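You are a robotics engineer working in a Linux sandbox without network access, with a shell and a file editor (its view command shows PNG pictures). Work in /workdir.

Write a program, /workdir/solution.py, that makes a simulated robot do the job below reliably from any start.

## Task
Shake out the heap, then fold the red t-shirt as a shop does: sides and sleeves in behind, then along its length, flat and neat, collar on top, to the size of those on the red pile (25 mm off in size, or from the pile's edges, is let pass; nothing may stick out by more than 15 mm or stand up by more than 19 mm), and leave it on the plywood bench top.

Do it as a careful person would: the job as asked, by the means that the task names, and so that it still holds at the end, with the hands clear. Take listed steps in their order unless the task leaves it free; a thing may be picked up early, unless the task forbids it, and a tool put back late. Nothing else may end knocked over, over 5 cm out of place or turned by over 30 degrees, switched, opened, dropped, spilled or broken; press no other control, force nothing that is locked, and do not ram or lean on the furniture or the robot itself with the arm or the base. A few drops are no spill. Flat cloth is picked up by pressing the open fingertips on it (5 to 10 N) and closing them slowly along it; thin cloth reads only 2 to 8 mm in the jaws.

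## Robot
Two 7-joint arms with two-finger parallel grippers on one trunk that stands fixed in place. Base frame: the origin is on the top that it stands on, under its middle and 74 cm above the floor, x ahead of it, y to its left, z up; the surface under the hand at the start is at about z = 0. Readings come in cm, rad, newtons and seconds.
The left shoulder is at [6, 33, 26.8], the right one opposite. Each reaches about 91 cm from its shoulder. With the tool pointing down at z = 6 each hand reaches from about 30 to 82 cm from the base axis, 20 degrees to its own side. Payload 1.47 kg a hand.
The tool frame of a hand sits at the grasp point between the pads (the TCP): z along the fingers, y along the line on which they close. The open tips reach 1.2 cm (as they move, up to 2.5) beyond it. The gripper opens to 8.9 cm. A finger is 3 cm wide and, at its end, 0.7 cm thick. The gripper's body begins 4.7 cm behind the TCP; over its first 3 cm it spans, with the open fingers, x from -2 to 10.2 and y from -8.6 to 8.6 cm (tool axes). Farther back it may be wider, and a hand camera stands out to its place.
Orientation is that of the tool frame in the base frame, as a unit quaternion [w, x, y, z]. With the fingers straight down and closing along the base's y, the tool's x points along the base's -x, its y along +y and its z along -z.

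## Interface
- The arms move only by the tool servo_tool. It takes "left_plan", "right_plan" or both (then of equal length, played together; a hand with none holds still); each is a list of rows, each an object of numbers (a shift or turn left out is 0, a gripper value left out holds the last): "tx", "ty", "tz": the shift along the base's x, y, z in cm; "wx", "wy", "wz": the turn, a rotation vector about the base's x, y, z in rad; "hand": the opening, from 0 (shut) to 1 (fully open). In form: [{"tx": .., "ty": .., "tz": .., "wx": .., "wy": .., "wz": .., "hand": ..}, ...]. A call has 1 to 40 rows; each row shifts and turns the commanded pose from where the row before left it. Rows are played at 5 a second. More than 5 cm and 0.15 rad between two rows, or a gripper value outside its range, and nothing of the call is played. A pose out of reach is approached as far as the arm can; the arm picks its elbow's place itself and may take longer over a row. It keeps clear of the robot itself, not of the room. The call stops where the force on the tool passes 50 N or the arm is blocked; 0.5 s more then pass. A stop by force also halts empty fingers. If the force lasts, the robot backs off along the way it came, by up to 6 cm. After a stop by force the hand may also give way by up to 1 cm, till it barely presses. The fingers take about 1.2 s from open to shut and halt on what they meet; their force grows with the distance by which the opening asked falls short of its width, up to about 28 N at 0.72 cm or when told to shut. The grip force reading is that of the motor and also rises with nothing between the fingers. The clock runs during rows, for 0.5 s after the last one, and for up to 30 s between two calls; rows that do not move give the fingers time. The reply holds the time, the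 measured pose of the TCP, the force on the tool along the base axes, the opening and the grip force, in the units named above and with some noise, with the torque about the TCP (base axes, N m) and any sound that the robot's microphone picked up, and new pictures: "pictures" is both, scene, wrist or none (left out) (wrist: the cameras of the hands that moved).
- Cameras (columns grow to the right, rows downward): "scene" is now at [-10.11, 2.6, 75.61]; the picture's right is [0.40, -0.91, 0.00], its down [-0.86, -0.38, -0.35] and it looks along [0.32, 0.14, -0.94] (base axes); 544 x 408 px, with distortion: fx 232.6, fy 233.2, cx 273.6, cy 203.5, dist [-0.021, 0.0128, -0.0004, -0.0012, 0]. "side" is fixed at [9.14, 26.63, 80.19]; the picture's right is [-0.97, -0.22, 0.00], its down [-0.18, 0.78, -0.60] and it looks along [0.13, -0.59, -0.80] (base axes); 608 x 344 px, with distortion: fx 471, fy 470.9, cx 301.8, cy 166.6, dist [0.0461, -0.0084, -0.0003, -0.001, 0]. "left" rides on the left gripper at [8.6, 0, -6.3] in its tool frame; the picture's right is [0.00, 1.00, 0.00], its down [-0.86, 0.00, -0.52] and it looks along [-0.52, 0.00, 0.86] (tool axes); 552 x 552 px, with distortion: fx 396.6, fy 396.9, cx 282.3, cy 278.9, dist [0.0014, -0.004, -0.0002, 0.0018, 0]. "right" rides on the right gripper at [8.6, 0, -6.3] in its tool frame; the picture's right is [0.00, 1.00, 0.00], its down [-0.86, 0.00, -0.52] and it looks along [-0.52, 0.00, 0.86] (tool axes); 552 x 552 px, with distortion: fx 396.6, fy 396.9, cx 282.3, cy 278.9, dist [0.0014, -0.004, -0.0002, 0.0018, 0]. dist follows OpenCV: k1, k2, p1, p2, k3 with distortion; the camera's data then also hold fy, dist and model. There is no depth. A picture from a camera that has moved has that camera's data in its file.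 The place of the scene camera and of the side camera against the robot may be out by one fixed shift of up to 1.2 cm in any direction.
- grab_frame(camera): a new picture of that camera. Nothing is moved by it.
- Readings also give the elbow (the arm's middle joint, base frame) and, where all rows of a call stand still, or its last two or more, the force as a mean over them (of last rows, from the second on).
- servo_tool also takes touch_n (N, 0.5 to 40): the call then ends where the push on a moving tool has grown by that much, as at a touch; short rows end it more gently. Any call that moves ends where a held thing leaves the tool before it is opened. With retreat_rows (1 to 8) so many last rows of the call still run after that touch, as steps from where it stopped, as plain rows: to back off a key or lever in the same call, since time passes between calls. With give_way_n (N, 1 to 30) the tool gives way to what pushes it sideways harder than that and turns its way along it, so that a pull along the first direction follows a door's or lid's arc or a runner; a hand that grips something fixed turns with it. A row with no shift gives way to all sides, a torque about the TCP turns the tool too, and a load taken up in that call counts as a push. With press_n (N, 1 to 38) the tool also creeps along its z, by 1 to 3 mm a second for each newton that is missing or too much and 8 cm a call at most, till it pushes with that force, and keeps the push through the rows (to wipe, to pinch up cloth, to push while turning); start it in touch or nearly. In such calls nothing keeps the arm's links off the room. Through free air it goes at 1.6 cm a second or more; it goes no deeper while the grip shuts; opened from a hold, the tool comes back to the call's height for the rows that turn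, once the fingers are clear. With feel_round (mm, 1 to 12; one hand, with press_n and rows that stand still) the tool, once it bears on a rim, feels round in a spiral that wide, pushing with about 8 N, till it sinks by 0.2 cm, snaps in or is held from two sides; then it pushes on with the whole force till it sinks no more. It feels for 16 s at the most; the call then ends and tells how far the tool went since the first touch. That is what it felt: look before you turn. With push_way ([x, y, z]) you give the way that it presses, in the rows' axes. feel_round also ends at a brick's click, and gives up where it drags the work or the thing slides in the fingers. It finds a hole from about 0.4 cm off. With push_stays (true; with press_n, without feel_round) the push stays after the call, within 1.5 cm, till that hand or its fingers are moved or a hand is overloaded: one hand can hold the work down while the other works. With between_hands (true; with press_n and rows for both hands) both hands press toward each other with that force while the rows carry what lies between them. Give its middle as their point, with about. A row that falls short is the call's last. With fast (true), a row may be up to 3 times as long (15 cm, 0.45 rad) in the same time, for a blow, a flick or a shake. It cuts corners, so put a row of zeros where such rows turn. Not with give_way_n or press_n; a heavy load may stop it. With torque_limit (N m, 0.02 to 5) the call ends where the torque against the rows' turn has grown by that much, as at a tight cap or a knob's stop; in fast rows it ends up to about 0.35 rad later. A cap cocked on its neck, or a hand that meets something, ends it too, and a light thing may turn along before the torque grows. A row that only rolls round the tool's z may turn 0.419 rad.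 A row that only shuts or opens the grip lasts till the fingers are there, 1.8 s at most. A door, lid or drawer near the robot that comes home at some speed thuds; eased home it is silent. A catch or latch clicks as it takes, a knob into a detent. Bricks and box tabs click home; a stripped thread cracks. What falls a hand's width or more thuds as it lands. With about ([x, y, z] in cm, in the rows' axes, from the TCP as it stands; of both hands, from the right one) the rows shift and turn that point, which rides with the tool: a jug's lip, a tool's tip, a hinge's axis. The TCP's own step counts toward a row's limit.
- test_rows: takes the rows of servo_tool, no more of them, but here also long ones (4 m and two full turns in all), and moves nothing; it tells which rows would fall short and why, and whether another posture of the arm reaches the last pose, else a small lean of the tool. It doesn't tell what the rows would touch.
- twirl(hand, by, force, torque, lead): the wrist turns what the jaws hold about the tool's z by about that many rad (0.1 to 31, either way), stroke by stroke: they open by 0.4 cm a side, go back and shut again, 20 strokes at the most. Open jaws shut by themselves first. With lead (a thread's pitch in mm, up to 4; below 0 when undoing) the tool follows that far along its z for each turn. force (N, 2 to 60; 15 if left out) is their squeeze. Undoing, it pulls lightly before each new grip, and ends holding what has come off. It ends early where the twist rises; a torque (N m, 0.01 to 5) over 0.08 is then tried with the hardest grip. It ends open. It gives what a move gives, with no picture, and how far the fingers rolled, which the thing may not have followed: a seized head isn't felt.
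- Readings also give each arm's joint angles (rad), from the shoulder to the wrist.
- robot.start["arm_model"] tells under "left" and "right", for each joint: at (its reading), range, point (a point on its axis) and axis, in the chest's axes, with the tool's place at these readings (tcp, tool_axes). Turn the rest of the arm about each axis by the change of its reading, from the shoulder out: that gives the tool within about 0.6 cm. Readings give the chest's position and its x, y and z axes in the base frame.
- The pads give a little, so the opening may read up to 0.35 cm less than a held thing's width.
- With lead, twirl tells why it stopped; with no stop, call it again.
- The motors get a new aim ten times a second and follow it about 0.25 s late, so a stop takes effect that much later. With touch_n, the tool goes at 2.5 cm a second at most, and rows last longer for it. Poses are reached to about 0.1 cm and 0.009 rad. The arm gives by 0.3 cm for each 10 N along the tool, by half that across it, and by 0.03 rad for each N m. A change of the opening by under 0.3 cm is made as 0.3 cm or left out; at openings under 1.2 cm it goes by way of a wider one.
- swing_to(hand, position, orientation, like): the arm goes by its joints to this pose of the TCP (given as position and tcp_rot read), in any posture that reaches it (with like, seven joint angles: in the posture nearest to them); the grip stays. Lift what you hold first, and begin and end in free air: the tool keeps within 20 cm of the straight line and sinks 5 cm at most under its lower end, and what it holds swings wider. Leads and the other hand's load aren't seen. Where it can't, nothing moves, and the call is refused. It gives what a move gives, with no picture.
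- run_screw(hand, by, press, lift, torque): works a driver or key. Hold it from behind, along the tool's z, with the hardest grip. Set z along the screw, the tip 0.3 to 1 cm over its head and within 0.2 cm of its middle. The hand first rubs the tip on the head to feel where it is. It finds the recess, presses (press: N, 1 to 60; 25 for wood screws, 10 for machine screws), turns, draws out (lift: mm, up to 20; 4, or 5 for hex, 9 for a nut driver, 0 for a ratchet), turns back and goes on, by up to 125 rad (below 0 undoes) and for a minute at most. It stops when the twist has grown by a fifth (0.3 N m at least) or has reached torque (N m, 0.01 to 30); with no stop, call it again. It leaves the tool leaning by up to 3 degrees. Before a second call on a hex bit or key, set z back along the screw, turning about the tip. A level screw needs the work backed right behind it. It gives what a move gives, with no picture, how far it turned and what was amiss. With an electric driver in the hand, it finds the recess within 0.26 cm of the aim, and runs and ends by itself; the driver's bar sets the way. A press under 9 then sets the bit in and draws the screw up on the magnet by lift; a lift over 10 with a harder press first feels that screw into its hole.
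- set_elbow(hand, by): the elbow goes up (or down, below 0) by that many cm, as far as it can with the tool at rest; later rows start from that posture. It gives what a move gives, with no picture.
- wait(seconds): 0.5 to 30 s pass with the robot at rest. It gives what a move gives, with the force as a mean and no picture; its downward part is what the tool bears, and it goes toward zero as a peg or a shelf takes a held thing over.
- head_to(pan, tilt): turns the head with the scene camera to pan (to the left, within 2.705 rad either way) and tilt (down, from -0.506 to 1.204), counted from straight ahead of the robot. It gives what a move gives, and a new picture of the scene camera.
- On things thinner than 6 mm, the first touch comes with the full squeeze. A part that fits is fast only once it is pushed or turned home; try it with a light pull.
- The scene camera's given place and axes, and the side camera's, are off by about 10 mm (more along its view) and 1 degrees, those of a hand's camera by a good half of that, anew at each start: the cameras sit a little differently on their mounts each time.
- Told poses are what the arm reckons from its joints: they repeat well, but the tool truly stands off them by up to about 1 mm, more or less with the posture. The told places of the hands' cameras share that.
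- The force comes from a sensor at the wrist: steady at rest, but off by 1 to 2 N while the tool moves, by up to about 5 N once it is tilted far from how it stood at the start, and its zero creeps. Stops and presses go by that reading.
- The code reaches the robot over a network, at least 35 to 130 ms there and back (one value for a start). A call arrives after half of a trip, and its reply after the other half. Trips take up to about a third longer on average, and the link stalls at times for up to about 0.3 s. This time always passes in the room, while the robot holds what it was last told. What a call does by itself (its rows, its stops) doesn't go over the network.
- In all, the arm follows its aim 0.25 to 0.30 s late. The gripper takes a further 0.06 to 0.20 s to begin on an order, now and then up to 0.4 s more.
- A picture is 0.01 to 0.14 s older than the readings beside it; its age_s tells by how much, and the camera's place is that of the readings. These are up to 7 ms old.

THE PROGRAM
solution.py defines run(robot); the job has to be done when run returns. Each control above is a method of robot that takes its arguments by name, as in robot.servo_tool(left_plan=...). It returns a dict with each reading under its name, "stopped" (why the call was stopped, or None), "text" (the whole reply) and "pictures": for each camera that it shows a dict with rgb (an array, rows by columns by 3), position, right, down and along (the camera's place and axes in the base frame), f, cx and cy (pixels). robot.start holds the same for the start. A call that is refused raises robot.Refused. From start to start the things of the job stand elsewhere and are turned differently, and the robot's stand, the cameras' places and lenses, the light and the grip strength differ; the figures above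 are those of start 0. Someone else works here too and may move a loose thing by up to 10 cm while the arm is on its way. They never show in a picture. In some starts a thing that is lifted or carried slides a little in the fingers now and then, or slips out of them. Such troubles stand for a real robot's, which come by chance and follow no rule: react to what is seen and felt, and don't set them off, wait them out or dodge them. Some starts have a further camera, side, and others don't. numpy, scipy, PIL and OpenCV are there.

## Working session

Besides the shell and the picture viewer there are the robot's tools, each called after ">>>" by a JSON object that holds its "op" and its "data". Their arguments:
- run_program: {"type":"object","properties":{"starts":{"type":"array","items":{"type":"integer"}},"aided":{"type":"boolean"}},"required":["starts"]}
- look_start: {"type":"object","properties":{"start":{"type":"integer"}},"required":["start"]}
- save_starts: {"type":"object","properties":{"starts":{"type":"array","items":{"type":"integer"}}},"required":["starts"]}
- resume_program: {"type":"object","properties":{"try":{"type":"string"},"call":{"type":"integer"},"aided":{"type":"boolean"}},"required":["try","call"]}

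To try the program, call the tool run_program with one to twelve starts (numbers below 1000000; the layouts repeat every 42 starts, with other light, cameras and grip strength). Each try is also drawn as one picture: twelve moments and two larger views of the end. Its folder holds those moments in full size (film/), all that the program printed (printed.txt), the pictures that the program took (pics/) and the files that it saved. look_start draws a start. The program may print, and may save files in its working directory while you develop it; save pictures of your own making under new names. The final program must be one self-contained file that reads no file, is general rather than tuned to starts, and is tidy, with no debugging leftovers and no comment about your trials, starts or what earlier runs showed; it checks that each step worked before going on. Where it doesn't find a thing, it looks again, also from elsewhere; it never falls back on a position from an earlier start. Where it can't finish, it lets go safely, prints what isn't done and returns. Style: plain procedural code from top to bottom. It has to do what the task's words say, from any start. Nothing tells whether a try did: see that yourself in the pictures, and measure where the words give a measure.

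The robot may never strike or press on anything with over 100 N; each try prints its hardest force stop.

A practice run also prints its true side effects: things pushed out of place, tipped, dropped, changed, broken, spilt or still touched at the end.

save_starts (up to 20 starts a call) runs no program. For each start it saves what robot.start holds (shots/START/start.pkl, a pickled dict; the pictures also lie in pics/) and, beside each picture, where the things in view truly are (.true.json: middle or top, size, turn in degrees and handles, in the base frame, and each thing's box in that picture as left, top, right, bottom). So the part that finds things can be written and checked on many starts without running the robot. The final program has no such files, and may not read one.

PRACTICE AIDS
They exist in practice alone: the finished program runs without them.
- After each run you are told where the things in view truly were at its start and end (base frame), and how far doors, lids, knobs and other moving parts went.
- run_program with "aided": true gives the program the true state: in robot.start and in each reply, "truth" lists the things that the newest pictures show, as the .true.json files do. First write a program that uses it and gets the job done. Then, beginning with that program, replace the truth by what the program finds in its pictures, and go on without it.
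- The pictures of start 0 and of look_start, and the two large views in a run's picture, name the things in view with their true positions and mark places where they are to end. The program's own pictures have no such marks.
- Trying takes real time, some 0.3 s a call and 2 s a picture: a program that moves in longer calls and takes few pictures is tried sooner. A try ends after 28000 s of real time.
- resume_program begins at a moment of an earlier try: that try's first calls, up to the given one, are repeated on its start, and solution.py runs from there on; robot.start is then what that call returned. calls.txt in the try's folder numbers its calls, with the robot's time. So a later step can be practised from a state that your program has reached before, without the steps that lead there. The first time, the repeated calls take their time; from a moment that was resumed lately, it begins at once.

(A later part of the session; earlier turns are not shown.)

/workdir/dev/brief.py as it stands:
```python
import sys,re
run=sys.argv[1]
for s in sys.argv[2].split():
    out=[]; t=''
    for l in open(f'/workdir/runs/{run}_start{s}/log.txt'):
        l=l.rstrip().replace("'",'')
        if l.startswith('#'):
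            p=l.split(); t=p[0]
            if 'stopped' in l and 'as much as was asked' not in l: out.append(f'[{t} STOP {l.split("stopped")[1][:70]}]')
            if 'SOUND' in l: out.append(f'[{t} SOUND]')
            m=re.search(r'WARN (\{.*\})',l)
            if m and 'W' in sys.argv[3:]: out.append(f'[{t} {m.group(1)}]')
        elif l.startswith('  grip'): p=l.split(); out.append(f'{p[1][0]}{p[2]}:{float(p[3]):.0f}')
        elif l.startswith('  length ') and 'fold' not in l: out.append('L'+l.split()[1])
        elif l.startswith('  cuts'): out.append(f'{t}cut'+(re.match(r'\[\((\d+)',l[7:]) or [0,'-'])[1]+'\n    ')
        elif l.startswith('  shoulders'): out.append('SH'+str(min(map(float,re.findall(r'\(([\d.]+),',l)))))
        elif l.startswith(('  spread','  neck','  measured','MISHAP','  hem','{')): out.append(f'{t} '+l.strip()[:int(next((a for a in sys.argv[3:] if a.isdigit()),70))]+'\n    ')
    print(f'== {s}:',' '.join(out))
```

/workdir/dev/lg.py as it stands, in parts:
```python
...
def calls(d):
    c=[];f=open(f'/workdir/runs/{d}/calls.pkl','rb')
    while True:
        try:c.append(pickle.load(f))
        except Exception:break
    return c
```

```bash
cd /workdir; grep -E "^#|    [lr] " runs/024_start2/log.txt | cut -c1-170 | head -50; grep -E "^#|    [lr] |yawed" runs/023_start2/log.txt | cut -c1-170
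```

```text
#0 [    0 cpu 0.4] 211.1 start   
    l [31.72, 5.0, 58.15] F [0.7, -0.4, 0.2] w 3.53/0.1 q [0.0, -0.3, 0.7, 1.3, -0.0, 1.8, 0.7] el [1, 30, 56] off 6 tilt 20
    r [32.56, -39.33, 58.02] F [0.0, -0.1, -0.1] w 3.53/0.0 q [-0.1, -0.5, -0.2, 1.5, 0.2, 1.9, -0.8] el [-5, -32, 54] off 5 tilt 20
#1 [   13 cpu 0.4] 214.8 11rows    
    l [32.76, -18.18, 3.63] F [0.8, -0.1, 0.7] w 1.99/0.0 q [0.5, 0.7, 0.8, 1.8, -1.0, 0.9, 1.8] el [24, 19, 46] off 11 tilt 13
    r [54.96, -18.2, 3.55] F [0.2, -0.2, 0.3] w 2.04/0.2 q [0.0, 0.4, 0.3, 2.1, -0.2, 0.6, 0.4] el [23, -31, 51] off 3 tilt 0
#2 [   24 cpu 0.4] 216.1 set_elbow    
    l [32.79, -18.16, 3.66] F [0.5, 0.1, 0.7] w 1.99/0.0 q [0.8, 0.6, 0.3, 1.9, -0.6, 0.7, 1.6] el [18, 16, 48] off 4 tilt 13
#3 [   36 cpu 0.5] 217.3 3rows    
    l [32.85, -18.44, 3.18] F [-0.01, 0.56, 6.23] w 2.09/1.1 q [0.8, 0.6, 0.3, 1.9, -0.6, 0.7, 1.6] el [19, 16, 48] off 4 tilt 13
    r [55.15, -18.15, 2.99] F [-1.36, -0.55, 6.45] w 2.04/0.2 q [0.0, 0.5, 0.3, 2.1, -0.2, 0.6, 0.4] el [24, -31, 51] off 3 tilt 1
#4 [   47 cpu 0.5] 219.0 5rows    
    l [32.8, -18.2, 12.52] F [0.52, 0.11, 0.56] w 1.99/0.0 q [0.8, 0.4, 0.4, 1.8, -0.5, 0.9, 1.5] el [16, 20, 51] off 4 tilt 13
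    r [54.93, -18.26, 12.35] F [-0.39, -0.03, 0.32] w 2.04/0.1 q [0.0, 0.3, 0.3, 2.0, -0.1, 0.9, 0.4] el [19, -31, 54] off 2 tilt 0
#5 [   52 cpu 0.5] 221.3 8rows   WARN {'l clash': 7.8, 'r clash': 7.8} 
    r [46.84, -16.15, 3.7] F [-0.6, 0.0, 0.4] w 2.04/0.1 q [0.1, 0.4, 0.3, 2.1, -0.0, 0.8, 0.4] el [21, -30, 52] off 3 tilt 13
#6 [   64 cpu 0.5] 222.5 3rows   WARN {'l clash': 6.9, 'r clash': 6.9} 
    r [47.03, -16.09, 3.23] F [-3.02, -0.54, 9.49] w 2.04/0.5 q [0.1, 0.4, 0.3, 2.1, -0.1, 0.8, 0.4] el [22, -30, 52] off 3 tilt 13
#7 [   72 cpu 0.5] 224.2 5rows   WARN {'l clash': 12.0, 'r clash': 12.0} 
    r [46.86, -16.2, 12.55] F [-0.46, -0.29, 0.05] w 2.04/0.0 q [0.0, 0.2, 0.3, 2.1, 0.0, 1.1, 0.4] el [17, -31, 54] off 2 tilt 13
#8 [   79 cpu 0.6] 226.7 9rows   WARN {'l clash': 2.6, 'r clash': 2.6} 
    l [32.63, -37.32, 3.88] F [1.5, -0.6, 1.7] w 1.99/0.1 q [1.2, 1.2, 0.3, 0.8, -0.7, 1.0, 1.3] el [16, 6, 33] off 2 tilt 20
    r [55.08, -37.17, 3.56] F [-0.8, 0.2, 3.3] w 2.04/0.6 q [-0.2, 0.4, 0.1, 2.2, -0.1, 0.6, -0.0] el [22, -35, 52] off 1 tilt 0
#9 [   91 cpu 0.6] 228.0 3rows    
    l [32.71, -37.44, 3.6] F [1.19, 0.26, 6.08] w 2.04/0.5 q [1.2, 1.2, 0.3, 0.8, -0.7, 1.0, 1.3] el [16, 6, 33] off 2 tilt 20
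#10 [  103 cpu 0.6] 229.7 5rows   WARN {'l clash': 5.2, 'r clash': 5.2} 
    l [32.6, -37.25, 12.91] F [0.83, 0.0, 0.46] w 1.99/0.1 q [1.2, 1.1, 0.3, 0.8, -0.6, 1.2, 1.2] el [16, 6, 36] off 2 tilt 20
    r [55.07, -37.16, 12.83] F [-0.38, -0.01, 0.39] w 2.04/0.1 q [-0.2, 0.2, 0.1, 2.1, -0.0, 0.8, -0.1] el [17, -35, 54] off 1 tilt 0
#11 [  112 cpu 0.7] 231.9 8rows    
    l [32.95, -23.41, 4.02] F [0.0, 1.0, 7.3] w 2.04/0.1 q [0.9, 0.7, 0.3, 1.6, -0.6, 0.8, 1.6] el [19, 13, 45] off 4 tilt 13
    r [55.25, -23.16, 3.76] F [-1.8, -0.6, 8.6] w 1.99/0.1 q [0.0, 0.4, 0.2, 2.1, -0.1, 0.6, 0.3] el [22, -32, 52] off 2 tilt 0
#12 [  129 cpu 0.7] 233.2 3rows    
    l [32.96, -23.47, 3.94] F [-0.09, 1.49, 9.3] w 2.09/1.3 q [0.9, 0.7, 0.3, 1.6, -0.6, 0.8, 1.6] el [19, 13, 45] off 4 tilt 13
    r [55.29, -23.15, 3.69] F [-3.05, -0.76, 11.04] w 2.04/0.0 q [0.0, 0.4, 0.2, 2.1, -0.1, 0.6, 0.3] el [22, -32, 52] off 2 tilt 0
#13 [  142 cpu 0.7] 234.9 5rows   WARN {'l clash': 5.2, 'r clash': 5.2} 
    l [32.9, -23.23, 13.21] F [0.51, 0.45, 0.65] w 1.99/0.1 q [0.9, 0.6, 0.4, 1.6, -0.5, 1.0, 1.5] el [17, 16, 49] off 4 tilt 13
    r [55.03, -23.17, 13.15] F [-0.44, -0.2, 0.27] w 2.04/0.1 q [-0.0, 0.2, 0.2, 2.1, -0.1, 0.9, 0.2] el [17, -32, 54] off 1 tilt 0
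#14 [  148 cpu 0.8] 239.6 18rows look_down<find_shirt  WARN {'l clash': 8.3, 'r clash': 8.3} 
    l [34.18, 4.99, 58.13] F [0.9, -0.5, 0.0] w 3.53/0.0 q [0.4, -0.2, 0.5, 1.2, -0.2, 1.8, 0.8] el [4, 31, 56] off 2 tilt 20
    r [34.34, -38.72, 58.08] F [0.4, -0.1, -0.3] w 3.53/0.0 q [-0.1, -0.6, -0.1, 1.6, 0.1, 1.8, -0.4] el [-5, -33, 54] off 4 tilt 20
#0 [    0 cpu 0.4] 190.7 start   
    l [35.6, 14.49, 58.06] F [1.6, -0.3, -0.7] w 3.48/0.1 q [0.2, -0.4, 0.3, 1.4, -0.1, 1.8, 0.5] el [-1, 33, 56] off 5 tilt 20
    r [35.58, -17.44, 58.05] F [0.4, 0.2, -0.1] w 3.43/0.0 q [0.2, -0.5, 0.3, 1.5, -0.0, 1.8, 0.4] el [-2, -33, 55] off 5 tilt 20
#1 [    3 cpu 0.4] 192.4 5rows look_down<find_shirt   
    l [32.61, 16.0, 58.09] F [0.6, 0.0, 0.1] w 3.48/0.0 q [0.2, -0.5, 0.3, 1.5, -0.0, 1.8, 0.5] el [-4, 34, 55] off 6 tilt 20
    r [32.62, -16.01, 58.08] F [0.1, -0.3, 0.4] w 3.43/0.2 q [0.2, -0.5, 0.3, 1.5, -0.0, 1.8, 0.5] el [-4, -33, 55] off 7 tilt 20
#2 [   13 cpu 0.6] 195.8 9rows pinch<draw_under   
    l [28.62, -3.86, 3.37] F [-0.4, 0.3, 0.8] w 3.48/0.0 q [0.4, 0.4, 0.5, 2.3, 0.0, 0.7, 0.9] el [18, 25, 53] off 5 tilt 13
    r [52.17, -3.91, 3.52] F [-0.4, 0.5, 0.4] w 3.48/0.1 q [0.3, 0.8, 0.3, 1.5, -0.0, 1.2, 0.5] el [29, -25, 45] off 4 tilt 20
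#3 [   63 cpu 0.6] 202.1 4rows pinch<draw_under   
    l [28.75, -4.07, 3.08] F [-0.53, -0.29, 6.55] w 0.36/4.0 q [0.4, 0.4, 0.5, 2.3, -0.0, 0.7, 0.9] el [18, 25, 53] off 5 tilt 13
    r [52.33, -3.8, 3.22] F [-0.59, -0.17, 6.5] w 0.29/27.6 q [0.3, 0.8, 0.3, 1.5, -0.0, 1.2, 0.5] el [29, -25, 45] off 4 tilt 20
#4 [   98 cpu 0.8] 206.2 12rows carry<draw_under   
      yawed [0, 0] fingers [[0.2, -0.3], [-0.0, -0.0]] jaws [89, 90]
    l [28.43, -38.1, 4.29] F [1.7, 0.3, 0.5] w 0.19/27.8 q [1.0, 1.0, 0.4, 1.2, -0.6, 0.7, 1.6] el [18, 8, 38] off 5 tilt 20
    r [53.18, -38.7, 4.38] F [-0.5, -0.2, 0.2] w 0.24/28.0 q [-0.2, 0.3, 0.1, 2.2, -0.0, 0.6, -0.1] el [20, -35, 53] off 1 tilt 0
#5 [  115 cpu 0.9] 211.1 17rows look_down<find_shirt<draw_under   
    l [31.71, 5.02, 58.16] F [0.7, -0.4, 0.2] w 3.53/0.0 q [0.0, -0.3, 0.7, 1.3, -0.0, 1.8, 0.7] el [1, 30, 56] off 6 tilt 20
    r [32.56, -39.34, 58.06] F [0.0, -0.1, -0.1] w 3.53/0.0 q [-0.1, -0.5, -0.2, 1.5, 0.2, 1.9, -0.8] el [-5, -32, 55] off 5 tilt 20
#6 [  126 cpu 1.0] 214.6 10rows    
    l [33.18, -16.1, 4.33] F [0.9, -0.1, 0.1] w 1.99/0.1 q [0.4, 0.7, 0.8, 1.9, -0.9, 0.8, 1.7] el [24, 21, 47] off 11 tilt 13
    r [55.34, -17.01, 4.3] F [0.0, -0.3, 0.1] w 2.04/0.1 q [0.1, 0.5, 0.3, 2.0, -0.2, 0.7, 0.4] el [23, -31, 51] off 3 tilt 0
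```

```bash
cd /workdir; cat dev/replay.py | head -60; cat dev/pinches.py | head -40; grep -c MISHAP runs/01[5-7]_start*/log.txt | tr '\n' ' '; grep -h MISHAP runs/01[5-7]_start*/log.txt | sort | uniq -c
```

```text
"""load pictures of a run as the program sees them: calls = open_run('009_start1'); calls[n]['pictures'][cam]"""
import json,re,ast,cv2,numpy as np,pickle,os,glob,sys
os.makedirs('/tmp/mock',exist_ok=True); _src=open('/workdir/solution.py').read(); os.chdir('/tmp/mock')
exec(_src)
log=print
def open_run(d,load=True):
    d=d if d.startswith('/') else '/workdir/runs/'+d
    calls=[]
    with open(d+'/calls.pkl','rb') as f:
        while True:
            try: calls.append(pickle.load(f))
            except Exception: break
    files={c:sorted(glob.glob(d+f'/pics/*_{c}.png')) for c in ('left','right','scene','side')}
    cur={}
    for r in calls:
        cur=dict(cur,**{k:v for k,v in r.items() if k not in('pictures','ROOM')})
        r['T']=next((t for t in r.get('truth',[]) if t['name']=='red t-shirt'),None)
        for c,p in r['pictures'].items():
            f=files[c].pop(0) if files[c] else None
            p.update(name=c,readings=cur,file=f,n=r['n'])
            if load and f: p['rgb']=cv2.imread(f)[...,::-1].copy()
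    NOW.update(calls[0]); ROOM.clear(); ROOM.update([r['ROOM'] for r in calls if r['ROOM'] is not None][-1])
    return calls
def at_call(calls,n):
    for r in calls[:n+1]: NOW.update({k:v for k,v in r.items() if k not in('pictures','ROOM')})
def sheet(ims,cols,out='/workdir/dev/t.png',scale=1):
    ims=[cv2.resize(i,None,fx=scale,fy=scale,interpolation=cv2.INTER_AREA if scale<1 else cv2.INTER_CUBIC) for i in ims]
    h=max(i.shape[0] for i in ims); w=max(i.shape[1] for i in ims); rows=(len(ims)+cols-1)//cols
    o=np.zeros((rows*h,cols*w,3),np.uint8)
    for k,im in enumerate(ims):
        if im.ndim==2: im=np.dstack([im]*3)
        y=k//cols*h;x=k%cols*w;o[y:y+im.shape[0],x:x+im.shape[1]]=im
    cv2.imwrite(out,o[...,::-1])
def label(im,t,y=14):
    im=np.ascontiguousarray(im); cv2.putText(im,str(t),(3,y),0,0.5,(255,255,0),1); return im
import pickle,glob,sys,numpy as np,collections
def load(d):
    out=[]
    with open(d+'/calls.pkl','rb') as f:
        while True:
            try: out.append(pickle.load(f))
            except EOFError: return out
rows=[]
for d in sorted(sum((glob.glob(f'/workdir/runs/{r}_start*') for r in sys.argv[1].split()),[])):
    C=load(d)
    for i,c in enumerate(C):
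        a=c.get('args') or {}
        if 'press_n' in a:
            for h in ('left','right'):
                if h+'_plan' in a and any('hand' in r for r in a[h+'_plan']):
                    nxt=C[i+1] if i+1<len(C) else c
                    later=[x for x in C[i+1:i+6]]
                    slip=any('left the tool' in (x['stopped'] or '') and h in x['stopped'] for x in later)
                    rows.append((d.split('/')[-1],i,h[0],c['tag'].split('<')[1],round(c['clock']-C[i-1]['clock'],1),C[i-1][h+'_grip_width'],c[h+'_grip_width'],c[h+'_grasp_force'],nxt[h+'_grip_width'],nxt[h+'_grasp_force'],C[i-1][h+'_position'][2],c[h+'_position'][2],C[i-1][h+'_wrist_force'][2],slip,'press_n' not in (nxt.get('args') or {}) and len((nxt.get('args') or {}).get(h+'_plan',[]))==2))
print(len(rows))
F=np.array([r[7] for r in rows]); print(np.histogram(F,[0,2,4,6,8,12,16,20,24,30])[0]); print('dur',np.histogram([r[4] for r in rows],[0,2.8,3.5,5,7,20])[0])
for r in rows:
    if r[7]<9 or r[13]: print(*r)
for lo,hi in((0,.2),(.2,.3),(.3,.4),(.4,.5),(.5,.7),(.7,3)):
    s=[r for r in rows if lo<=r[6]<hi]; print(lo,len(s),np.round(np.percentile([r[7] for r in s],[10,50,90])) if s else '', np.round(np.percentile([r[4] for r in s],[10,50,90]),1) if s else '')
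runs/015_start0/log.txt:2 runs/015_start1/log.txt:0 runs/015_start11/log.txt:36 runs/015_start15/log.txt:1 runs/015_start17/log.txt:0 runs/015_start19/log.txt:0 runs/015_start2/log.txt:0 runs/015_start21/log.txt:0 runs/015_start23/log.txt:15 runs/015_start39/log.txt:39 runs/015_start5/log.txt:2 runs/015_start6/log.txt:0 runs/016_start0/log.txt:0 runs/016_start1/log.txt:0 runs/016_start11/log.txt:2 runs/016_start15/log.txt:1 runs/016_start17/log.txt:3 runs/016_start19/log.txt:0 runs/016_start2/log.txt:1 runs/016_start21/log.txt:1 runs/016_start23/log.txt:0 runs/016_start39/log.txt:1 runs/016_start5/log.txt:2 runs/016_start6/log.txt:3 runs/017_start0/log.txt:0 runs/017_start1/log.txt:1 runs/017_start11/log.txt:1 runs/017_start13/log.txt:0 runs/017_start17/log.txt:1 runs/017_start2/log.txt:0 runs/017_start21/log.txt:0 runs/017_start23/log.txt:1 runs/017_start25/log.txt:0 runs/017_start3/log.txt:1 runs/017_start5/log.txt:1 runs/017_start6/log.txt:2      38 MISHAP a hand did not get down to the shirt
      1 MISHAP a move stopped in row 11 (right hand): the held thing left the tool
      1 MISHAP a move stopped in row 14 (left hand): the held thing left the tool
      1 MISHAP a move stopped in row 18 (right hand): the held thing left the tool
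      1 MISHAP a move stopped in row 20 (right hand): the held thing left the tool
      1 MISHAP a move stopped in row 4 (left hand): the held thing left the tool
      1 MISHAP a move stopped in row 8 (right hand): the held thing left the tool
      1 MISHAP the basket was not seen
      5 MISHAP the fingers did not catch the shirt
     18 MISHAP the left arm has no room
      5 MISHAP the shirt does not lie spread out
      2 MISHAP the shirt slipped out of a hand
     36 MISHAP the shirt was not seen
      1 MISHAP the shirt's end was not caught
      1 MISHAP the shirt's end was not seen
      4 MISHAP the shoulders were not found
```

```bash
cd /workdir; python3 - <<'E'
import pickle,glob,numpy as np
def load(d):
    out=[]
    with open(d+'/calls.pkl','rb') as f:
        while True:
            try: out.append(pickle.load(f))
            except EOFError: return out
for d in sorted(glob.glob('runs/01[5-7]_start*')+glob.glob('runs/012_start*')):
    C=load(d)
    for i,c in enumerate(C):
        for h in ('left','right'):
            if i and C[i-1].get(h+'_grip_width',9)>0.1 and C[i-1].get(h+'_grip_width',9)<2.5 and C[i-1][h+'_grasp_force']>0.8 and c.get(h+'_grip_width',9)<0.1 and 'basket' not in c['tag']:
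                j=i-1
                while 'press_n' not in (C[j].get('args') or {}) or h+'_plan' not in C[j]['args']: j-=1
                print(d[5:],i,h,c['tag'],(c['stopped'] or '')[:40],'|',C[j]['tag'].split('<')[1],[(x[h+'_grip_width'],x[h+'_grasp_force']) for x in C[j:i+1]], 'F',[round(float(np.linalg.norm(x[h+'_wrist_force'])),1) for x in C[j+1:i+1]], 'span',[round(float(np.linalg.norm(np.subtract(x['left_position'],x['right_position']))),1) for x in C[j:i+1]])
print()
for d in sorted(glob.glob('runs/017_start*')):
    C=load(d)
    print(d[5:], [ (C[i][h+'_grip_width'],C[i][h+'_grasp_force']) for i in range(len(C)) for h in ('left','right') if 'press_n' in (C[i].get('args') or {}) and h+'_plan' in C[i]['args']])
E
```

```text
015_start15 74 left 24rows shake<turn_over stopped in row 14 (left hand): the held  | turn_over [(0.4, 8.8), (0.48, 3.7), (0.48, 2.8), (0.0, 13.9)] F [1.8, 2.2, 1.2] span [64.5, 64.5, 58.3, 72.1]
015_start5 54 right 39rows look_at<take_lowest<shake_out stopped in row 8 (right hand): the held  | shake_out [(0.13, 22.9), (0.0, 18.8)] F [0.4] span [69.4, 59.2]
016_start11 41 right 12rows draw_taut<spread<fold_shirt stopped in row 11 (right hand): the held | spread [(0.42, 3.0), (0.11, 4.4), (0.0, 0.0)] F [1.0, 0.6] span [25.0, 24.9, 23.0]
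016_start17 70 left 20rows draw_taut<spread<fold_shirt stopped in row 4 (left hand): the held t | spread [(0.52, 5.8), (0.52, 5.6), (0.0, 18.1)] F [4.7, 0.7] span [24.7, 23.5, 27.2]
017_start11 50 right 24rows draw_taut<spread<fold_shirt stopped in row 20 (right hand): the held | spread [(0.49, 5.4), (0.49, 5.4), (0.49, 5.9), (0.49, 5.6), (0.49, 5.7), (0.46, 4.7), (0.46, 4.8), (0.46, 4.6), (0.46, 4.9), (0.42, 3.4), (0.0, 19.0)] F [0.9, 2.8, 2.1, 2.1, 1.5, 0.6, 0.6, 0.5, 0.5, 0.3] span [33.8, 31.4, 38.1, 38.2, 38.3, 36.5, 25.8, 45.2, 45.5, 52.0, 71.8]
017_start23 51 left 24rows draw_taut<spread<fold_shirt stopped in row 9 (right hand): the force | take_trailing [(0.24, 3.4), (0.2, 3.2), (0.0, 15.7)] F [0.7, 0.5] span [42.3, 52.2, 58.8]

017_start0 [(0.89, 27.5), (0.53, 5.8), (0.41, 28.0), (0.48, 5.0), (0.36, 27.8), (0.48, 27.9), (0.41, 10.2), (0.6, 12.1), (0.31, 13.4), (0.72, 8.7), (0.24, 9.9), (0.36, 8.9), (0.19, 28.2)]
017_start1 [(0.87, 23.0), (0.45, 23.0), (0.39, 23.1), (0.73, 11.9), (0.56, 16.1), (0.45, 22.6), (0.39, 7.5), (0.36, 22.8), (0.45, 23.2), (0.31, 23.0), (0.48, 4.8)]
017_start11 [(0.42, 26.9), (0.46, 8.5), (0.61, 7.5), (0.46, 27.1), (0.49, 5.4), (0.34, 8.8), (0.57, 4.3), (0.34, 27.0), (0.23, 27.0)]
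017_start13 [(0.4, 27.6), (0.59, 20.7), (0.4, 8.5), (0.49, 6.5), (0.4, 27.9), (0.63, 16.4), (0.36, 27.7), (0.49, 3.9), (0.4, 28.2), (0.23, 6.2), (0.4, 7.9), (0.36, 9.7)]
017_start17 [(0.99, 20.9), (0.72, 11.8), (0.49, 21.9), (0.75, 14.9), (0.61, 5.0), (0.43, 13.9), (0.52, 3.6), (0.75, 12.4)]
017_start2 [(1.03, 27.6), (0.55, 18.3), (0.48, 5.1), (0.79, 19.4), (0.31, 27.8), (0.36, 27.8), (0.43, 28.1), (0.41, 27.7), (0.48, 4.1), (0.48, 3.3)]
017_start21 [(0.76, 23.4), (0.43, 27.7), (0.68, 22.9), (0.47, 27.6), (0.43, 27.6), (0.5, 27.9), (0.47, 27.7), (0.65, 9.7), (0.36, 27.3)]
017_start23 [(0.48, 21.4), (0.53, 13.1), (0.41, 21.8), (0.44, 7.6), (0.36, 21.8), (0.24, 3.4), (0.48, 21.9), (0.48, 3.4), (0.48, 21.6)]
017_start25 [(0.72, 16.9), (0.56, 19.1), (0.76, 26.4), (0.52, 18.9), (0.44, 27.6), (0.48, 28.3)]
017_start3 [(0.44, 25.1), (0.75, 23.1), (0.85, 23.8), (0.4, 25.3), (0.75, 22.9), (0.4, 15.0), (0.72, 14.4), (0.36, 25.3), (0.44, 24.6), (0.36, 25.2), (0.48, 5.8), (0.36, 4.0)]
017_start5 [(0.0, 17.9), (0.58, 22.7), (0.7, 16.7), (0.67, 14.9), (0.61, 12.7), (0.51, 22.8), (0.64, 13.3)]
017_start6 [(0.0, 15.7), (0.48, 20.8), (0.72, 19.4), (0.39, 20.6), (0.63, 9.4), (0.87, 20.7), (0.0, 17.2), (0.0, 16.5), (0.0, 17.2)]
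```

```bash
cd /workdir; python3 dev/brief.py 017 '0 1 2 3 5 6 11 13 17 21 23 25' 2>&1 | cut -c1-200 | head -230
```

```text
== 0: #22 {stretch: 2.0, more: -2.0, height: 26.0, extra: 9.0, inset: 3.5, openi
     lH1:2 rS0:7 L74.0 #39cut45
     rS0:1 lH1:3 L73.3 #54cut85
     SH0.1 L33.4 #61 hem [32.7 -3.7j 33.6-12.1j  0.8 +0.6j]
     rH1:8 L63.5 #68 spread (45.5-34.6j) 81.5 fits 0.89 0.01 0.34 hem [5.2 5.5 5.7 5.9 6.  
     #69 neck 0.0 true front True
     #75 measured [67.5 24.5  4.7] turn 92.8 spreads [[-1.7, -1.1, 3.8, 4.4], [
     #80 measured [39.2 26.7  3.3] turn 99.9 spreads [[-2.1, -1.4, 0.5, 0.9], [
    
== 1: #22 {stretch: 3.0, more: -2.0, height: 26.0, extra: 9.0, inset: 3.5, openi
     lH0:3 rS1:2 L77.1 #39cut48
     rS1:2 lH0:2 L78.8 #54cut126
     SH0.3 L34.1 #61 hem [23.8-0.6j 22. -8.1j  1. -0.1j]
     rH0:6 L61.8 #69 spread (50.4-38.6j) 87.4 fits 0.84 0.83 0.82 hem [0.2 0.3 0.5 0.5 0.6 
     #70 neck 0.0 true front False
     #73 MISHAP the shirt slipped out of a hand
    
== 2: #23 {stretch: 2.0, more: -2.0, height: 15.0, extra: 9.0, inset: 2.2, openi
     lS1:4 rH0:3 L74.4 #39cut87
     SH0.2 L35.4 #46 hem [24.3 -2.8j 23.4-10.4j  1.  -0.1j]
     rH1:6 L57.2 #53 spread (55.2-38.7j) 92.5 fits 0.74 0.75 0.77 hem [0.9 1.  0.8 0.8 0.9 
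     #54 neck 0.0 true front True
     #60 measured [67.9 26.2  1.2] turn 90.0 spreads [[-1.6, -0.6, 1.1, 1.4], [
     #65 measured [37.1 26.4  1.6] turn 90.8 spreads [[-1.3, -0.5, 1.1, 1.5], [
    
== 3: #22 {stretch: 2.0, more: -2.0, height: 15.0, extra: 9.0, inset: 3.5, openi
     lH0:6 rS0:14 L54.9 #39cut59
     rH0:2 lS1:3 L61.8 #52cut41
     lS1:2 rH0:1 L78.7 #67cut92
     SH0.2 L37.4 #74 hem [32. +8.3j 29.3+0.9j  1. -0.3j]
     rH1:8 L54.7 #81 spread (42-38.1j) 82.7 fits 0.94 0.0 0.22 hem []
     #81 MISHAP the shirt does not lie spread out
    
== 5: #22 {stretch: 2.0, more: -2.0, height: 20.0, extra: 9.0, inset: 2.2, openi
     #26 MISHAP the fingers did not catch the shirt
     #26 {stretch: 2.0, more: -2.0, height: 26.0, extra: 9.0, inset: 2.2, openi
     lS1:6 rH0:3 L66.3 #40cut-
     rH0:2 lS1:10 L71.7 #54cut-
    
== 6: #22 {stretch: 2.0, more: -2.0, height: 20.0, extra: 5.0, inset: 3.5, openi
     #25 MISHAP the fingers did not catch the shirt
     #25 {stretch: 3.0, more: -2.0, height: 20.0, extra: 9.0, inset: 3.5, openi
     lS1:7 rH0:1 L70.3 #41cut39
     lS1:5 #56 MISHAP the shirts end was not caught
     #56 {stretch: 2.0, more: -2.0, height: 20.0, extra: 9.0, inset: 2.2, openi
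     #58cut45
    
== 11: #22 {stretch: 2.0, more: -2.0, height: 15.0, extra: 5.0, inset: 2.2, openi
     lS1:2 rH0:1 L76.6 #38cut100
     SH0.4 L37.6 #46 hem [27.3 +5.5j 28.5+13.7j  1.  -0.2j]
     lH0:6 [#50 STOP  in row 20 (right hand): the held thing left the tool; the commanded p] #50 MISHAP a move stopped in row 20 (right hand): the held thing left the 
     #50 {stretch: 2.0, more: -2.0, height: 20.0, extra: 9.0, inset: 2.2, openi
     #52cut41
     rS1:9 lH1:10 L70.4 #67cut38
    
== 13: #22 {stretch: 2.0, more: -2.0, height: 20.0, extra: 5.0, inset: 2.2, openi
     lH0:3 rS1:2 L78.0 #39cut95
     SH0.2 L37.1 #47 hem [21.1 -1.7j 21.8-10.j   1.  +0.1j]
     rH0:7 L57.5 #55 spread (50.8-41.4j) 86.6 fits 0.99 0.01 0.66 hem [5.2 5.2 5.4 5.3 5.3 
     #56 neck 0.0 true front False
     #62 spread (54.7-35.8j) 91.1 fits 0.96 0.06 0.81 hem [3.  3.2 3.3 3.5 3.6 
     #63 neck 0.0 true front True
     #69 measured [67.2 26.8  1.4] turn 89.2 spreads [[-2.2, -1.3, 0.8, 1.3], [
     #74 measured [37.9 29.   0.7] turn 93.3 spreads [[-3.1, -2.4, 0.3, 0.6], [
    
== 17: #22 {stretch: 3.0, more: -2.0, height: 20.0, extra: 9.0, inset: 2.2, openi
     lS1:10 rH0:4 L70.0 #38cut74
     SH0.3 L31.8 #45 hem [25.8 -3.9j 24.2-11.6j  1.  -0.1j]
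     rH1:13 L64.2 #54 spread (74.3-30.3j) 108.9 fits 0.81 0.05 0.64 hem [2.9 2.2 2.2 2.  2. 
     #56 neck 0.0 true front False
     #61 spread (58.4-33.8j) 94.4 fits 0.82 0.45 0.07 hem []
     #61 MISHAP the shirt does not lie spread out
    
== 21: #23 {stretch: 3.0, more: -2.0, height: 26.0, extra: 9.0, inset: 3.5, openi
     lH0:3 rS1:7 L70.9 #37cut46
     rS1:1 lS0:1 L67.5 #52cut58
     lH0:2 rS1:7 L72.8 #67cut56
    
== 23: #22 {stretch: 3.0, more: -2.0, height: 20.0, extra: 5.0, inset: 2.2, openi
     lH0:4 rS1:2 L74.4 #38cut117
     SH2.7 L31.8 #46 hem [35.8-45.6j 31.3-39.1j  0.9 +0.4j]
     lH1:4 L58.9 #52 MISHAP the shirt slipped out of a hand
     #52 {stretch: 2.0, more: -2.0, height: 26.0, extra: 9.0, inset: 2.2, openi
     #54cut34
     lH0:4 rS1:8 L74.3 #68cut75
     SH16.0
== 25: #22 {stretch: 2.0, more: -2.0, height: 26.0, extra: 9.0, inset: 3.5, openi
     lS0:7 rS1:5 L52.2 #37cut44
     lH0:3 rS1:2 L74.0 #50cut45
    
```

```bash
cd /workdir; python3 dev/pinches.py '008 009 010 012 013 014 015 016' | awk '$NF=="True" || NF<10' | head -40; grep -n "press_n" dev/p_015/*.py dev/p_016/*.py dev/sol_012.py dev/x_pinch.py dev/old*.py | cut -c1-220; cat dev/x_pinch.py | head -50
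```

```text
dev/p_015/5_cloth.py:87:    move(robot, {"rows": 2}, *[dict(slide, rows=2, step=4.0)] * give, {"open": dict.fromkeys(grips, 0.0)}, {}, press_n=7.0, push_way=[0, 0, -1], pictures=DEV.get('pics', 'none'))
dev/p_016/5_cloth.py:104:    move(robot, {"rows": 2}, {"open": dict.fromkeys(grips, 0.0)}, {}, press_n=7.0, push_way=[0, 0, -1])
dev/sol_012.py:767:        move(robot, {"rows": 2}, {"open": dict.fromkeys(grips, 0.0)}, {}, press_n=7.0, push_way=[0, 0, -1], pictures=DEV.get('pics', 'none'))
dev/sol_012.py:769:        for hand in grips: move(robot, {"rows": 2}, {"open": {hand: 0.0}}, {}, press_n=7.0, push_way=[0, 0, -1], pictures=DEV.get('pics', 'none'))  # DEV
dev/x_pinch.py:19:        NOW.update(robot.servo_tool(**{hand + '_plan': [{}, {}] + rows + [{}]}, press_n=n, push_way=[0, 0, -1]))
dev/old2_4_cloth.py:92:        move(robot, {"rows": 2}, {"open": dict.fromkeys(grips, 0.0)}, {}, press_n=7.0, push_way=[0, 0, -1], pictures=DEV.get('pics', 'none'))
dev/old2_4_cloth.py:94:        for hand in grips: move(robot, {"rows": 2}, {"open": {hand: 0.0}}, {}, press_n=7.0, push_way=[0, 0, -1], pictures=DEV.get('pics', 'none'))  # DEV
dev/old_4_cloth.py:80:        move(robot, {}, *closing, {}, press_n=7.0, push_way=[0, 0, -1], pictures=DEV.get('pics', 'none'))
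dev/old_4_cloth.py:82:        for hand in grips: move(robot, {}, *[{"open": {hand: width}} for width in np.linspace(opening, 0.0, 6)], {}, press_n=7.0, push_way=[0, 0, -1], pictures=DEV.get('pics', 'none'))  # DEV

def run(robot):
    robot = Logged(robot)
    NOW.update(robot.start)
    ROOM.update(arms=robot.start["arm_model"], rounds=0, low=np.array([-20., -80, -0.5]), high=np.array([70., 61, 200]), boxes={'pole': (np.array([-12., -4, 0]), np.array([6., 4, 80]))})
    unwind(robot)
    rng = np.random.default_rng(int(robot.start['pictures']['scene']['rgb'].sum()))
    T = truth(); c = np.array(T['own_corners']); mid = np.array(T['centre'])
    k = 2 if c[2, 2] < 1.5 else 0
    inward = unit((mid - c[k]) * [1, 1, 0]); point = c[k] + 0.5 * inward
    hand = 'right' if point[1] < 10 else 'left'
    upright = 0.6 * angle(FINGERS, -UP) + 2000 * abs(JAW_LINE[:, 2])
    def trial(point, v, tag):
        p, R = choose_pose(hand, at_height(point, 0.9), upright + 1.5 * off_line(JAW_LINE, np.cross(UP, inward)), TIPS)
        move(robot, {hand: (p + 5 * UP, R), 'open': {hand: 4.5}, 'step': 6.0}, {hand: (p, R), 'step': 2.0})
        t = NOW['clock']
        f = lambda ws, **k: [dict(hand=float(w / 8.88), **k) for w in ws]
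        rows, n = {'A': (f(np.linspace(4.5, 0, 6)), 7), 'B': (f([0]), 7), 'C': (f(np.linspace(4.5, 0, 6)[1:], tz=0.03) + [{}, {}], 7), 'D': (f([3.0, 1.6, 0]), 5.5)}[v]
        NOW.update(robot.servo_tool(**{hand + '_plan': [{}, {}] + rows + [{}]}, press_n=n, push_way=[0, 0, -1]))
        a = round(NOW['clock'] - t, 1), NOW[hand + '_grip_width'], NOW[hand + '_grasp_force'], NOW[hand + '_position'][2]
        NOW.update(robot.servo_tool(**{hand + '_plan': [{'tz': 0.6}, {'hand': 0.0}]}))
        print(tag, v, a, 'again', NOW[hand + '_grip_width'], NOW[hand + '_grasp_force'])
        move(robot, {'open': {hand: 4.5}}, {hand: shifted(hand, 4 * UP), 'step': 4.0})
    order = list(rng.permutation(list('ABCD')))
    bare = np.array([50.0, point[1] + 5, 0]) if mid[0] < 25 else np.array([22.0, mid[1] - 14 * SIDE[hand] * -1, 0])
    move(robot, {hand: easy_pose(hand, at_height(bare, 20))})
    if mid[0] < 25:
        for v in order: trial(bare - [0, 12, 0], v, 'bare')
    move(robot, {hand: shifted(hand, 12 * UP)}, {hand: easy_pose(hand, at_height(point, 18))})
    for v in order[:2]: trial(point, v, 'cloth')Traceback (most recent call last):
  File "/workdir/dev/pinches.py", line 10, in <module>
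    C=load(d)
  File "/workdir/dev/pinches.py", line 4, in load
    with open(d+'/calls.pkl','rb') as f:
         ~~~~^^^^^^^^^^^^^^^^^^^^^
FileNotFoundError: [Errno 2] No such file or directory: '/workdir/runs/008_start0/calls.pkl'
```

```bash
cd /workdir; cat runs/011_start*/printed.txt | head -70; grep -n -A3 -i "grip\b\|grasp" runs/017_start13/printed.txt | head; python3 - <<'E'
import pickle
with open('/workdir/runs/017_start13/calls.pkl','rb') as f:
    while True:
        r=pickle.load(f)
        if r['n']==71: print(r['text']); print(r['args']); break
E
```

```text
bare D (2.6, 0.0, 20.2, 2.47) again 0.0 20.6
bare A (3.7, 0.0, 20.9, 2.46) again 0.0 21.0
bare C (4.2, 0.0, 20.0, 2.44) again 0.0 19.5
bare B (2.3, 0.0, 18.1, 2.47) again 0.0 17.3
cloth D (2.6, 0.0, 19.7, 4.0) again 0.0 19.9
cloth A (3.4, 0.0, 21.4, 4.02) again 0.0 20.9
cloth A (3.6, 0.4, 27.7, 3.03) again 0.4 28.1
cloth B (2.5, 0.36, 27.8, 3.04) again 0.36 27.8
bare D (2.9, 0.0, 21.7, 2.45) again 0.0 22.7
bare B (2.3, 0.0, 23.1, 2.44) again 0.0 22.7
bare A (3.5, 0.0, 22.2, 2.44) again 0.0 22.3
bare C (3.9, 0.0, 22.6, 2.43) again 0.0 22.9
cloth D (2.9, 0.0, 22.4, 4.06) again 0.0 23.0
cloth B (2.3, 0.0, 21.7, 4.02) again 0.0 22.4
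cloth D (7.8, 0.41, 5.6, 3.18) again 0.41 5.6
cloth A (8.2, 0.83, 3.0, 3.17) again 0.36 15.2
cloth C (4.2, 0.32, 22.2, 3.13) again 0.32 21.6
cloth A (3.9, 0.36, 28.3, 3.2) again 0.32 28.2
bare C (3.7, 0.0, 22.3, 2.43) again 0.0 22.7
bare D (2.7, 0.0, 22.6, 2.42) again 0.0 22.7
bare B (2.1, 0.0, 20.1, 2.44) again 0.0 20.4
bare A (4.0, 0.0, 23.1, 2.43) again 0.0 22.5
cloth C (3.7, 0.0, 22.8, 3.94) again 0.0 22.7
cloth D (2.9, 0.0, 22.7, 3.99) again 0.0 22.9
cloth C (3.8, 0.37, 22.7, 3.01) again 0.37 22.3
cloth B (2.4, 0.31, 28.2, 3.05) again 0.31 27.5
bare D (2.6, 0.0, 22.8, 2.42) again 0.0 22.8
bare C (8.2, 0.0, 1.4, 2.43) again 0.0 1.7
bare A (3.5, 0.0, 23.0, 2.43) again 0.0 23.0
bare B (2.2, 0.0, 16.0, 2.43) again 0.0 15.6
cloth D (2.6, 0.0, 20.3, 3.97) again 0.0 20.6
cloth C (3.6, 0.0, 22.5, 3.98) again 0.0 22.3
cloth C (3.7, 0.36, 26.0, 3.14) again 0.36 26.3
cloth D (7.5, 0.48, 7.3, 3.21) again 0.44 7.3
cloth D (7.3, 0.34, 8.5, 3.17) again 0.34 8.6
cloth B (2.2, 0.3, 27.5, 3.22) again 0.27 26.7
clock: 234.6
left_position: [30.98, -2.16, 2.95]
left_tcp_rot: [0.0, 0.994, -0.004, -0.112]
left_wrist_force: [0.0, -1.7, 5.7]
left_mean force: [-0.22, -1.34, 6.54]
left_wrist_torque: [0.05, 0.02, -0.04]
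left_grip_width: 0.4
left_grasp_force: 7.9
left_joint angles: [0.436, 0.353, 0.449, 2.257, 0.03, 0.71, 0.84]
left_elbow: [18.21, 24.8, 52.7]
right_position: [53.69, -2.04, 3.19]
right_tcp_rot: [0.0, 0.985, 0.003, -0.17]
right_wrist_force: [0.1, 0.2, 7.1]
right_mean force: [-0.07, 0.16, 6.45]
right_wrist_torque: [0.1, -0.06, -0.04]
right_grip_width: 0.36
right_grasp_force: 9.7
right_joint angles: [0.284, 0.833, 0.318, 1.415, -0.066, 1.22, 0.562]
right_elbow: [29.59, -24.38, 42.8]
left joints allow a turn about the tool's z of: [4.538, -2.443]
right joints allow a turn about the tool's z of: [2.793, -4.014]
chest position: [0.0, 0.01, 26.8]
chest axes: [[1.0, 0.0, 0.0002], [0.0, 1.0, 0.0], [-0.0002, 0.0, 1.0]]
head pan, tilt: [0.0, 0.799]
{'left_plan': [{'tx': 0.0, 'ty': 0.0, 'tz': 0.0, 'wx': 0.0, 'wy': 0.0, 'wz': 0.0}, {'tx': 0.0, 'ty': 0.0, 'tz': 0.0, 'wx': 2.1684043449710093e-19, 'wy': 0.0, 'wz': 8.673617379884037e-19}, {'tx': 0.0, 'ty': 0.0, 'tz': 0.0, 'wx': 2.1684043449710093e-19, 'wy': 0.0, 'wz': 8.673617379884037e-19, 'hand': 0.0}, {'tx': 0.0, 'ty': 0.0, 'tz': 0.0, 'wx': 2.1684043449710093e-19, 'wy': 0.0, 'wz': 8.673617379884037e-19}], 'right_plan': [{'tx': 0.0, 'ty': 0.0, 'tz': 0.0, 'wx': -5.421010862427522e-20, 'wy': 0.0, 'wz': 0.0}, {'tx': 0.0, 'ty': 0.0, 'tz': 0.0, 'wx': -1.0842021724855044e-19, 'wy': 0.0, 'wz': -4.336808689942018e-19}, {'tx': 0.0, 'ty': 0.0, 'tz': 0.0, 'wx': -1.6263032587282567e-19, 'wy': 0.0, 'wz': -4.336808689942018e-19, 'hand': 0.0}, {'tx': 0.0, 'ty': 0.0, 'tz': 0.0, 'wx': -1.6263032587282567e-19, 'wy': 0.0, 'wz': -4.336808689942018e-19}], 'press_n': 7.0, 'push_way': [0, 0, -1], 'fast': False, 'pictures': 'none'}
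```

```bash
cd /workdir; cat dev/neck2.py; cat dev/tops.py; cat dev/ed.py; cat dev/patch_full.py; cat dev/mm.sh
```

```text
exec(open('/workdir/dev/replay.py').read())
log=lambda *a:None
import time
RIB=np.array([[65.6+9.0j,63.6+8.1j,61.7+6.5j,60.2+4.5j],[65.6+6.6j,64.2+5.9j,62.9+4.7j,62.0+3.2j]])
def neck_rib(pictures,origin,turn,side,cap=2.5,off=0.4):
    seams=np.array([np.interp(np.linspace(0,3,22),range(4),seam.real+1j*side*seam.imag) for seam in RIB])
    pivot=seams.mean()
    shifts=flat(grid(np.arange(-1.6,1.7,0.13),np.arange(-1.6,1.7,0.13),0)).reshape(-1,1,1)
    best=[0]
    for picture,twist in product(pictures,np.exp(1j*np.radians([-14,-7,0,7,14]))):
        lines=pivot+(seams-pivot)*twist
        beside=off*1j*np.exp(1j*np.angle(np.gradient(lines,axis=1)))
        left,on,right=(sample(picture,log_colours(picture)[...,0],solid(origin+turn*(lines+shifts+k*beside),0.5).reshape(len(shifts),-1,3)) for k in(-1,0,1))
        dips=np.clip(np.nan_to_num(100*((left+right)/2-on),nan=-1),-cap,cap).reshape(len(shifts),2,-1).mean(-1)
        best.append(dips.min(1).max())
    return max(best)
S=[]
for s,n,f in [(0,69,1),(1,70,0),(13,56,0),(13,63,1),(2,54,1)]:
    calls=open_run(f'017_start{s}'); r=calls[n]; at_call(calls,n)
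    cut=next(c['ROOM']['cut'] for c in calls[n+1:] if c['ROOM'] and 'cut' in c['ROOM'])
    p=r['pictures']['left']; behind_robot(p); S.append((f'{s}#{n} close',f,[p],cut,[1]))
    m={0:68,1:68,13:54 if n==56 else 61,2:53}[s]; at_call(calls,m); ps=list(calls[m]['pictures'].values()); [behind_robot(p) for p in ps]; S.append((f'{s}#{m} far',f,ps,cut,[1]))
for s,n,f in [(0,53,1),(1,53,0),(11,37,1),(13,38,0),(2,39,1),(23,37,0),(3,66,1)]:
    calls=open_run(f'017_start{s}'); r=calls[n]; at_call(calls,n)
    sh=shirt_in(list(r['pictures'].values())); S.append((f'{s}#{n} diag',f,sh['pictures'],read_cut(sh),[1,-1]))
for name,f,ps,cut,sides in S:
    t=time.time()
    print(name,f,[[round(float(neck_rib(ps,cut['origin'],cut['turn'],sd,cap,off)),2) for sd in sides] for cap,off in((2.5,0.4),(4,0.4),(2.5,0.55))],
      'neg',[round(float(neck_rib(ps,cut['origin']+cut['turn']*d,cut['turn'],sides[0])),2) for d in(-10,-10-10j,-20,-20-10j,-8+5j)])
"""python3 dev/tops.py RUN 'start:call,call ...' | start:@tagpart  -> top views"""
exec(open('/workdir/dev/replay.py').read())
def top(r,xr=(10,76),yr=None,step=0.2,z=0.5,cams=('left','right')):
    ps=[p for c,p in r['pictures'].items() if c in cams]
    c=r['T']['centre'][1] if r['T'] else np.mean([p['position'][1] for p in ps])
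    yr=yr or (c+42,c-42)
    pts=grid(np.arange(xr[1],xr[0],-step),np.arange(yr[0],yr[1],-step),z)
    L=np.array([np.dstack([sample(p,p['rgb'][...,k].astype(np.float32),pts) for k in range(3)]) for p in ps])
    d=np.array([np.linalg.norm(pts-np.array(p['position']),axis=-1) for p in ps])+1e3*np.isnan(L[...,0])
    im=np.nan_to_num(np.take_along_axis(L,d.argmin(0)[None,...,None],0)[0]); im=np.ascontiguousarray((255*(im/255)**0.7).astype(np.uint8))
    if r['T']:
        for nm,q in zip(['H0','H1','S1','S0','N'],r['T']['own_corners']+[r['T']['neck']]):
            u=(int((yr[0]-q[1])/step),int((xr[1]-q[0])/step)); cv2.circle(im,u,2,(0,255,255),-1); cv2.putText(im,nm,(u[0]+3,u[1]),0,0.35,(0,255,255),1)
    return im
if __name__=='__main__':
    run_=sys.argv[1]; ims=[]
    for a in sys.argv[2].split():
        s,w=a.split(':'); calls=open_run(f'{run_}_start{s}')
        ns=[r['n'] for r in calls if w[1:] in r['tag'] and ('left' in r['pictures'] or 'right' in r['pictures'])] if w[0]=='@' else [int(x) for x in w.split(',')]
        if w[0]=='@': ns=ns[int(os.environ.get('SKIP',0)):]
        for n in ns:
            r=calls[n]; at_call(calls,n)
            if os.environ.get('CAM'): ims+=[label(r['pictures'][c]['rgb'],f'{s} #{n} {c} {r["tag"]}') for c in os.environ['CAM'].split(',') if c in r['pictures']]
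            else: ims.append(label(top(r,step=float(os.environ.get('STEP',0.2))),f'{s} #{n} {r["tag"]}'))
    sheet(ims,int(os.environ.get('COLS',4)),scale=float(os.environ.get('SC',1)))
import re
def sub(path, old, new):
    s=open(path).read()
    assert s.count(old)==1, (path, old, s.count(old))
    open(path,'w').write(s.replace(old,new))
def fn(path, name, new):
    s=open(path).read()
    m=re.search(r'^def '+name+r'\(.*?(?=^\n\n(?:def |# ---)|\Z)', s, re.S|re.M)
    assert m, name
    open(path,'w').write(s[:m.start()]+new.strip('\n')+'\n'+s[m.end():])
C='/workdir/dev/p/5_cloth.py'; S='/workdir/dev/p/3_survey.py'; R='/workdir/dev/p/4_shirt.py'; A='/workdir/dev/p/1_arms.py'; X='/workdir/dev/x_full.py'; E='/workdir/dev/p/2_eyes.py'; H='/workdir/dev/p/0_head.py'; P='/workdir/dev/patch_full.py'
exec(open('/workdir/dev/patch_survey.py').read())
_S={'last':'heap','n':0,'w':int(os.environ.get('W',1)),'looks':0}
def find_basket(robot,near):
    look_closely(robot,near,near[2]); return near,_b['axis']
_full=np.r_[CUT, CUT[-2:0:-1].conj()]
def _frames():
    f=sys._getframe(1); d={}
    while f: d.setdefault(f.f_code.co_name,f.f_locals); f=f.f_back
    return d
def _shape():
    F=_frames(); m,f=ROOM['middle'],ROOM['lay_end']
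    if 'take_lowest' in F:
        c=F['take_lowest']; t=c['travel']; d=t/abs(t); n=c['start']+4*d
        return [n,n+25*d+12j*d,n+25*d-12j*d]
    if 'take_trailing' in F:
        c=F['spread']; s,y=c['side'],c['y']
        return [27+1j*(y+9*s),27+1j*(y-37*s),55+1j*(y-20*s),55+1j*(y+9*s)]
    if 'shake_out' in F:
        w=_S['w']; _S['w']=-w if F['shake_out']['cut'] is None else w
        if F['shake_out']['cut'] is not None: w=-np.sign(F['shake_out']['cut']['turn'].imag)
        t=np.exp(1j*w*np.radians(139)); y=F['shake_out']['y']
        P=(_full-(25-6.4j*w))*t+f+1j*y
        return np.clip(P.real,12,f)+1j*P.imag
    for k in('spread','turn_over'):
        if k in F:
            w=SIDE[ROOM['collar']]
            P=f-14.2+1j*m+(_full-34.3)*1j*w
            return np.clip(P.real,22.5,f)+1j*P.imag
    if 'fold_sides' in F:
        w=SIDE[ROOM['collar']]; f=F['fold_sides']['far'].real
        P=f-14.2+1j*m+(_full-34.3)*1j*w
        return np.clip(P.real,f-28.5,f)+1j*P.imag
    if 'fold_length' in F:
        c=F['fold_length']; return c['start']-(c['travel']-18)*c['along']+1j*np.array([-18-14j,-18+14j,18+14j,18-14j])
    h=flat(np.array(ROBOT.th['red t-shirt']['centre'])); return h+12*np.exp(1j*np.arange(0,6.2,.7))
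def merged(pictures,quality,points):
    P=(np.array(_shape())-flat(points[0,0]))*4
    m=np.zeros(points.shape[:2],np.uint8); cv2.fillPoly(m,[np.round(np.c_[P.imag,P.real]).astype(np.int32)],1)
    return m.astype(float)
def seam_depth(pictures,origin,turn,side,seams):
    if seams is SLEEVE_SEAM: return 8.0
    _S['looks']+=1
    return 4.0*(_S['looks']>1)
def true_front_up(): return None
def log_grip(h): pass
_st=M.servo_tool
def _servo(s,**k):
    if k.get('touch_n')==3.0:
        F=_frames(); L=75 if 'shake_out' in F else 35.6 if F['draw_taut']['height']>70 else 62
        n=max(1,int(L-np.linalg.norm(tips('left')-tips('right'))))
        for h in HANDS: k[h+'_plan']=k[h+'_plan'][:n]
    if k.get('touch_n')==7.0:
        for h in HANDS:
            if h+'_plan' in k: k[h+'_plan']=k[h+'_plan'][:5]
    r=_st(s,**k)
    r['pictures']={h:{'rgb':None,'position':tips(h)} for h in HANDS if h+'_plan' in k} if k.get('pictures') in('wrist','both') else {}
    r.pop('truth',None)
    return r
M.servo_tool=_servo
for h in HANDS: ROBOT.r[h+'_grasp_force']=0
_lc=look_closely
def look_closely(*a,**k):
    r=_lc(*a,**k)
    for h in HANDS: ROBOT.r[h+'_grasp_force']=NOW[h+'_grasp_force']=0
    return r
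_lr=look_round
def look_round(*a):
    r=_lr(*a)
    for h in HANDS: ROBOT.r[h+'_grasp_force']=NOW[h+'_grasp_force']=0
    return r
if os.environ.get('ROWS'):
    _put=M.put
    def _pp(s,h,p,R,q=None):
        e,pts=_put(s,h,p,R,q)
        _S[h]=_S.get(h,0)+1
        if DEV['n'] in eval(os.environ['ROWS']) and _S[h]%2==0 and h[0] in os.environ.get('H','lr'):
            log('   row',h[0],np.round(p),'fing',np.round(R[:,2],1),'cam',np.round(R[:,0],1),'q',np.round(s.r[h+'_joint angles'],1),'model',np.round(posture(h,np.array(p),R)[2],1),round(float(posture(h,np.array(p),R)[1])),round(e,1))
        return e,pts
    M.put=_pp
#!/bin/bash
cd /workdir; for s in "$@"; do echo "== $s"; timeout 200 python3 dev/mock.py $s /workdir/dev/patch_full.py 2>&1 | tail -3; grep -E '!!|WARN|MISHAP' /tmp/mock/log.txt | sed "s/'//g" | cut -c1-170| head -${N:-14}; grep '^#' /tmp/mock/log.txt | tail -1; done
```

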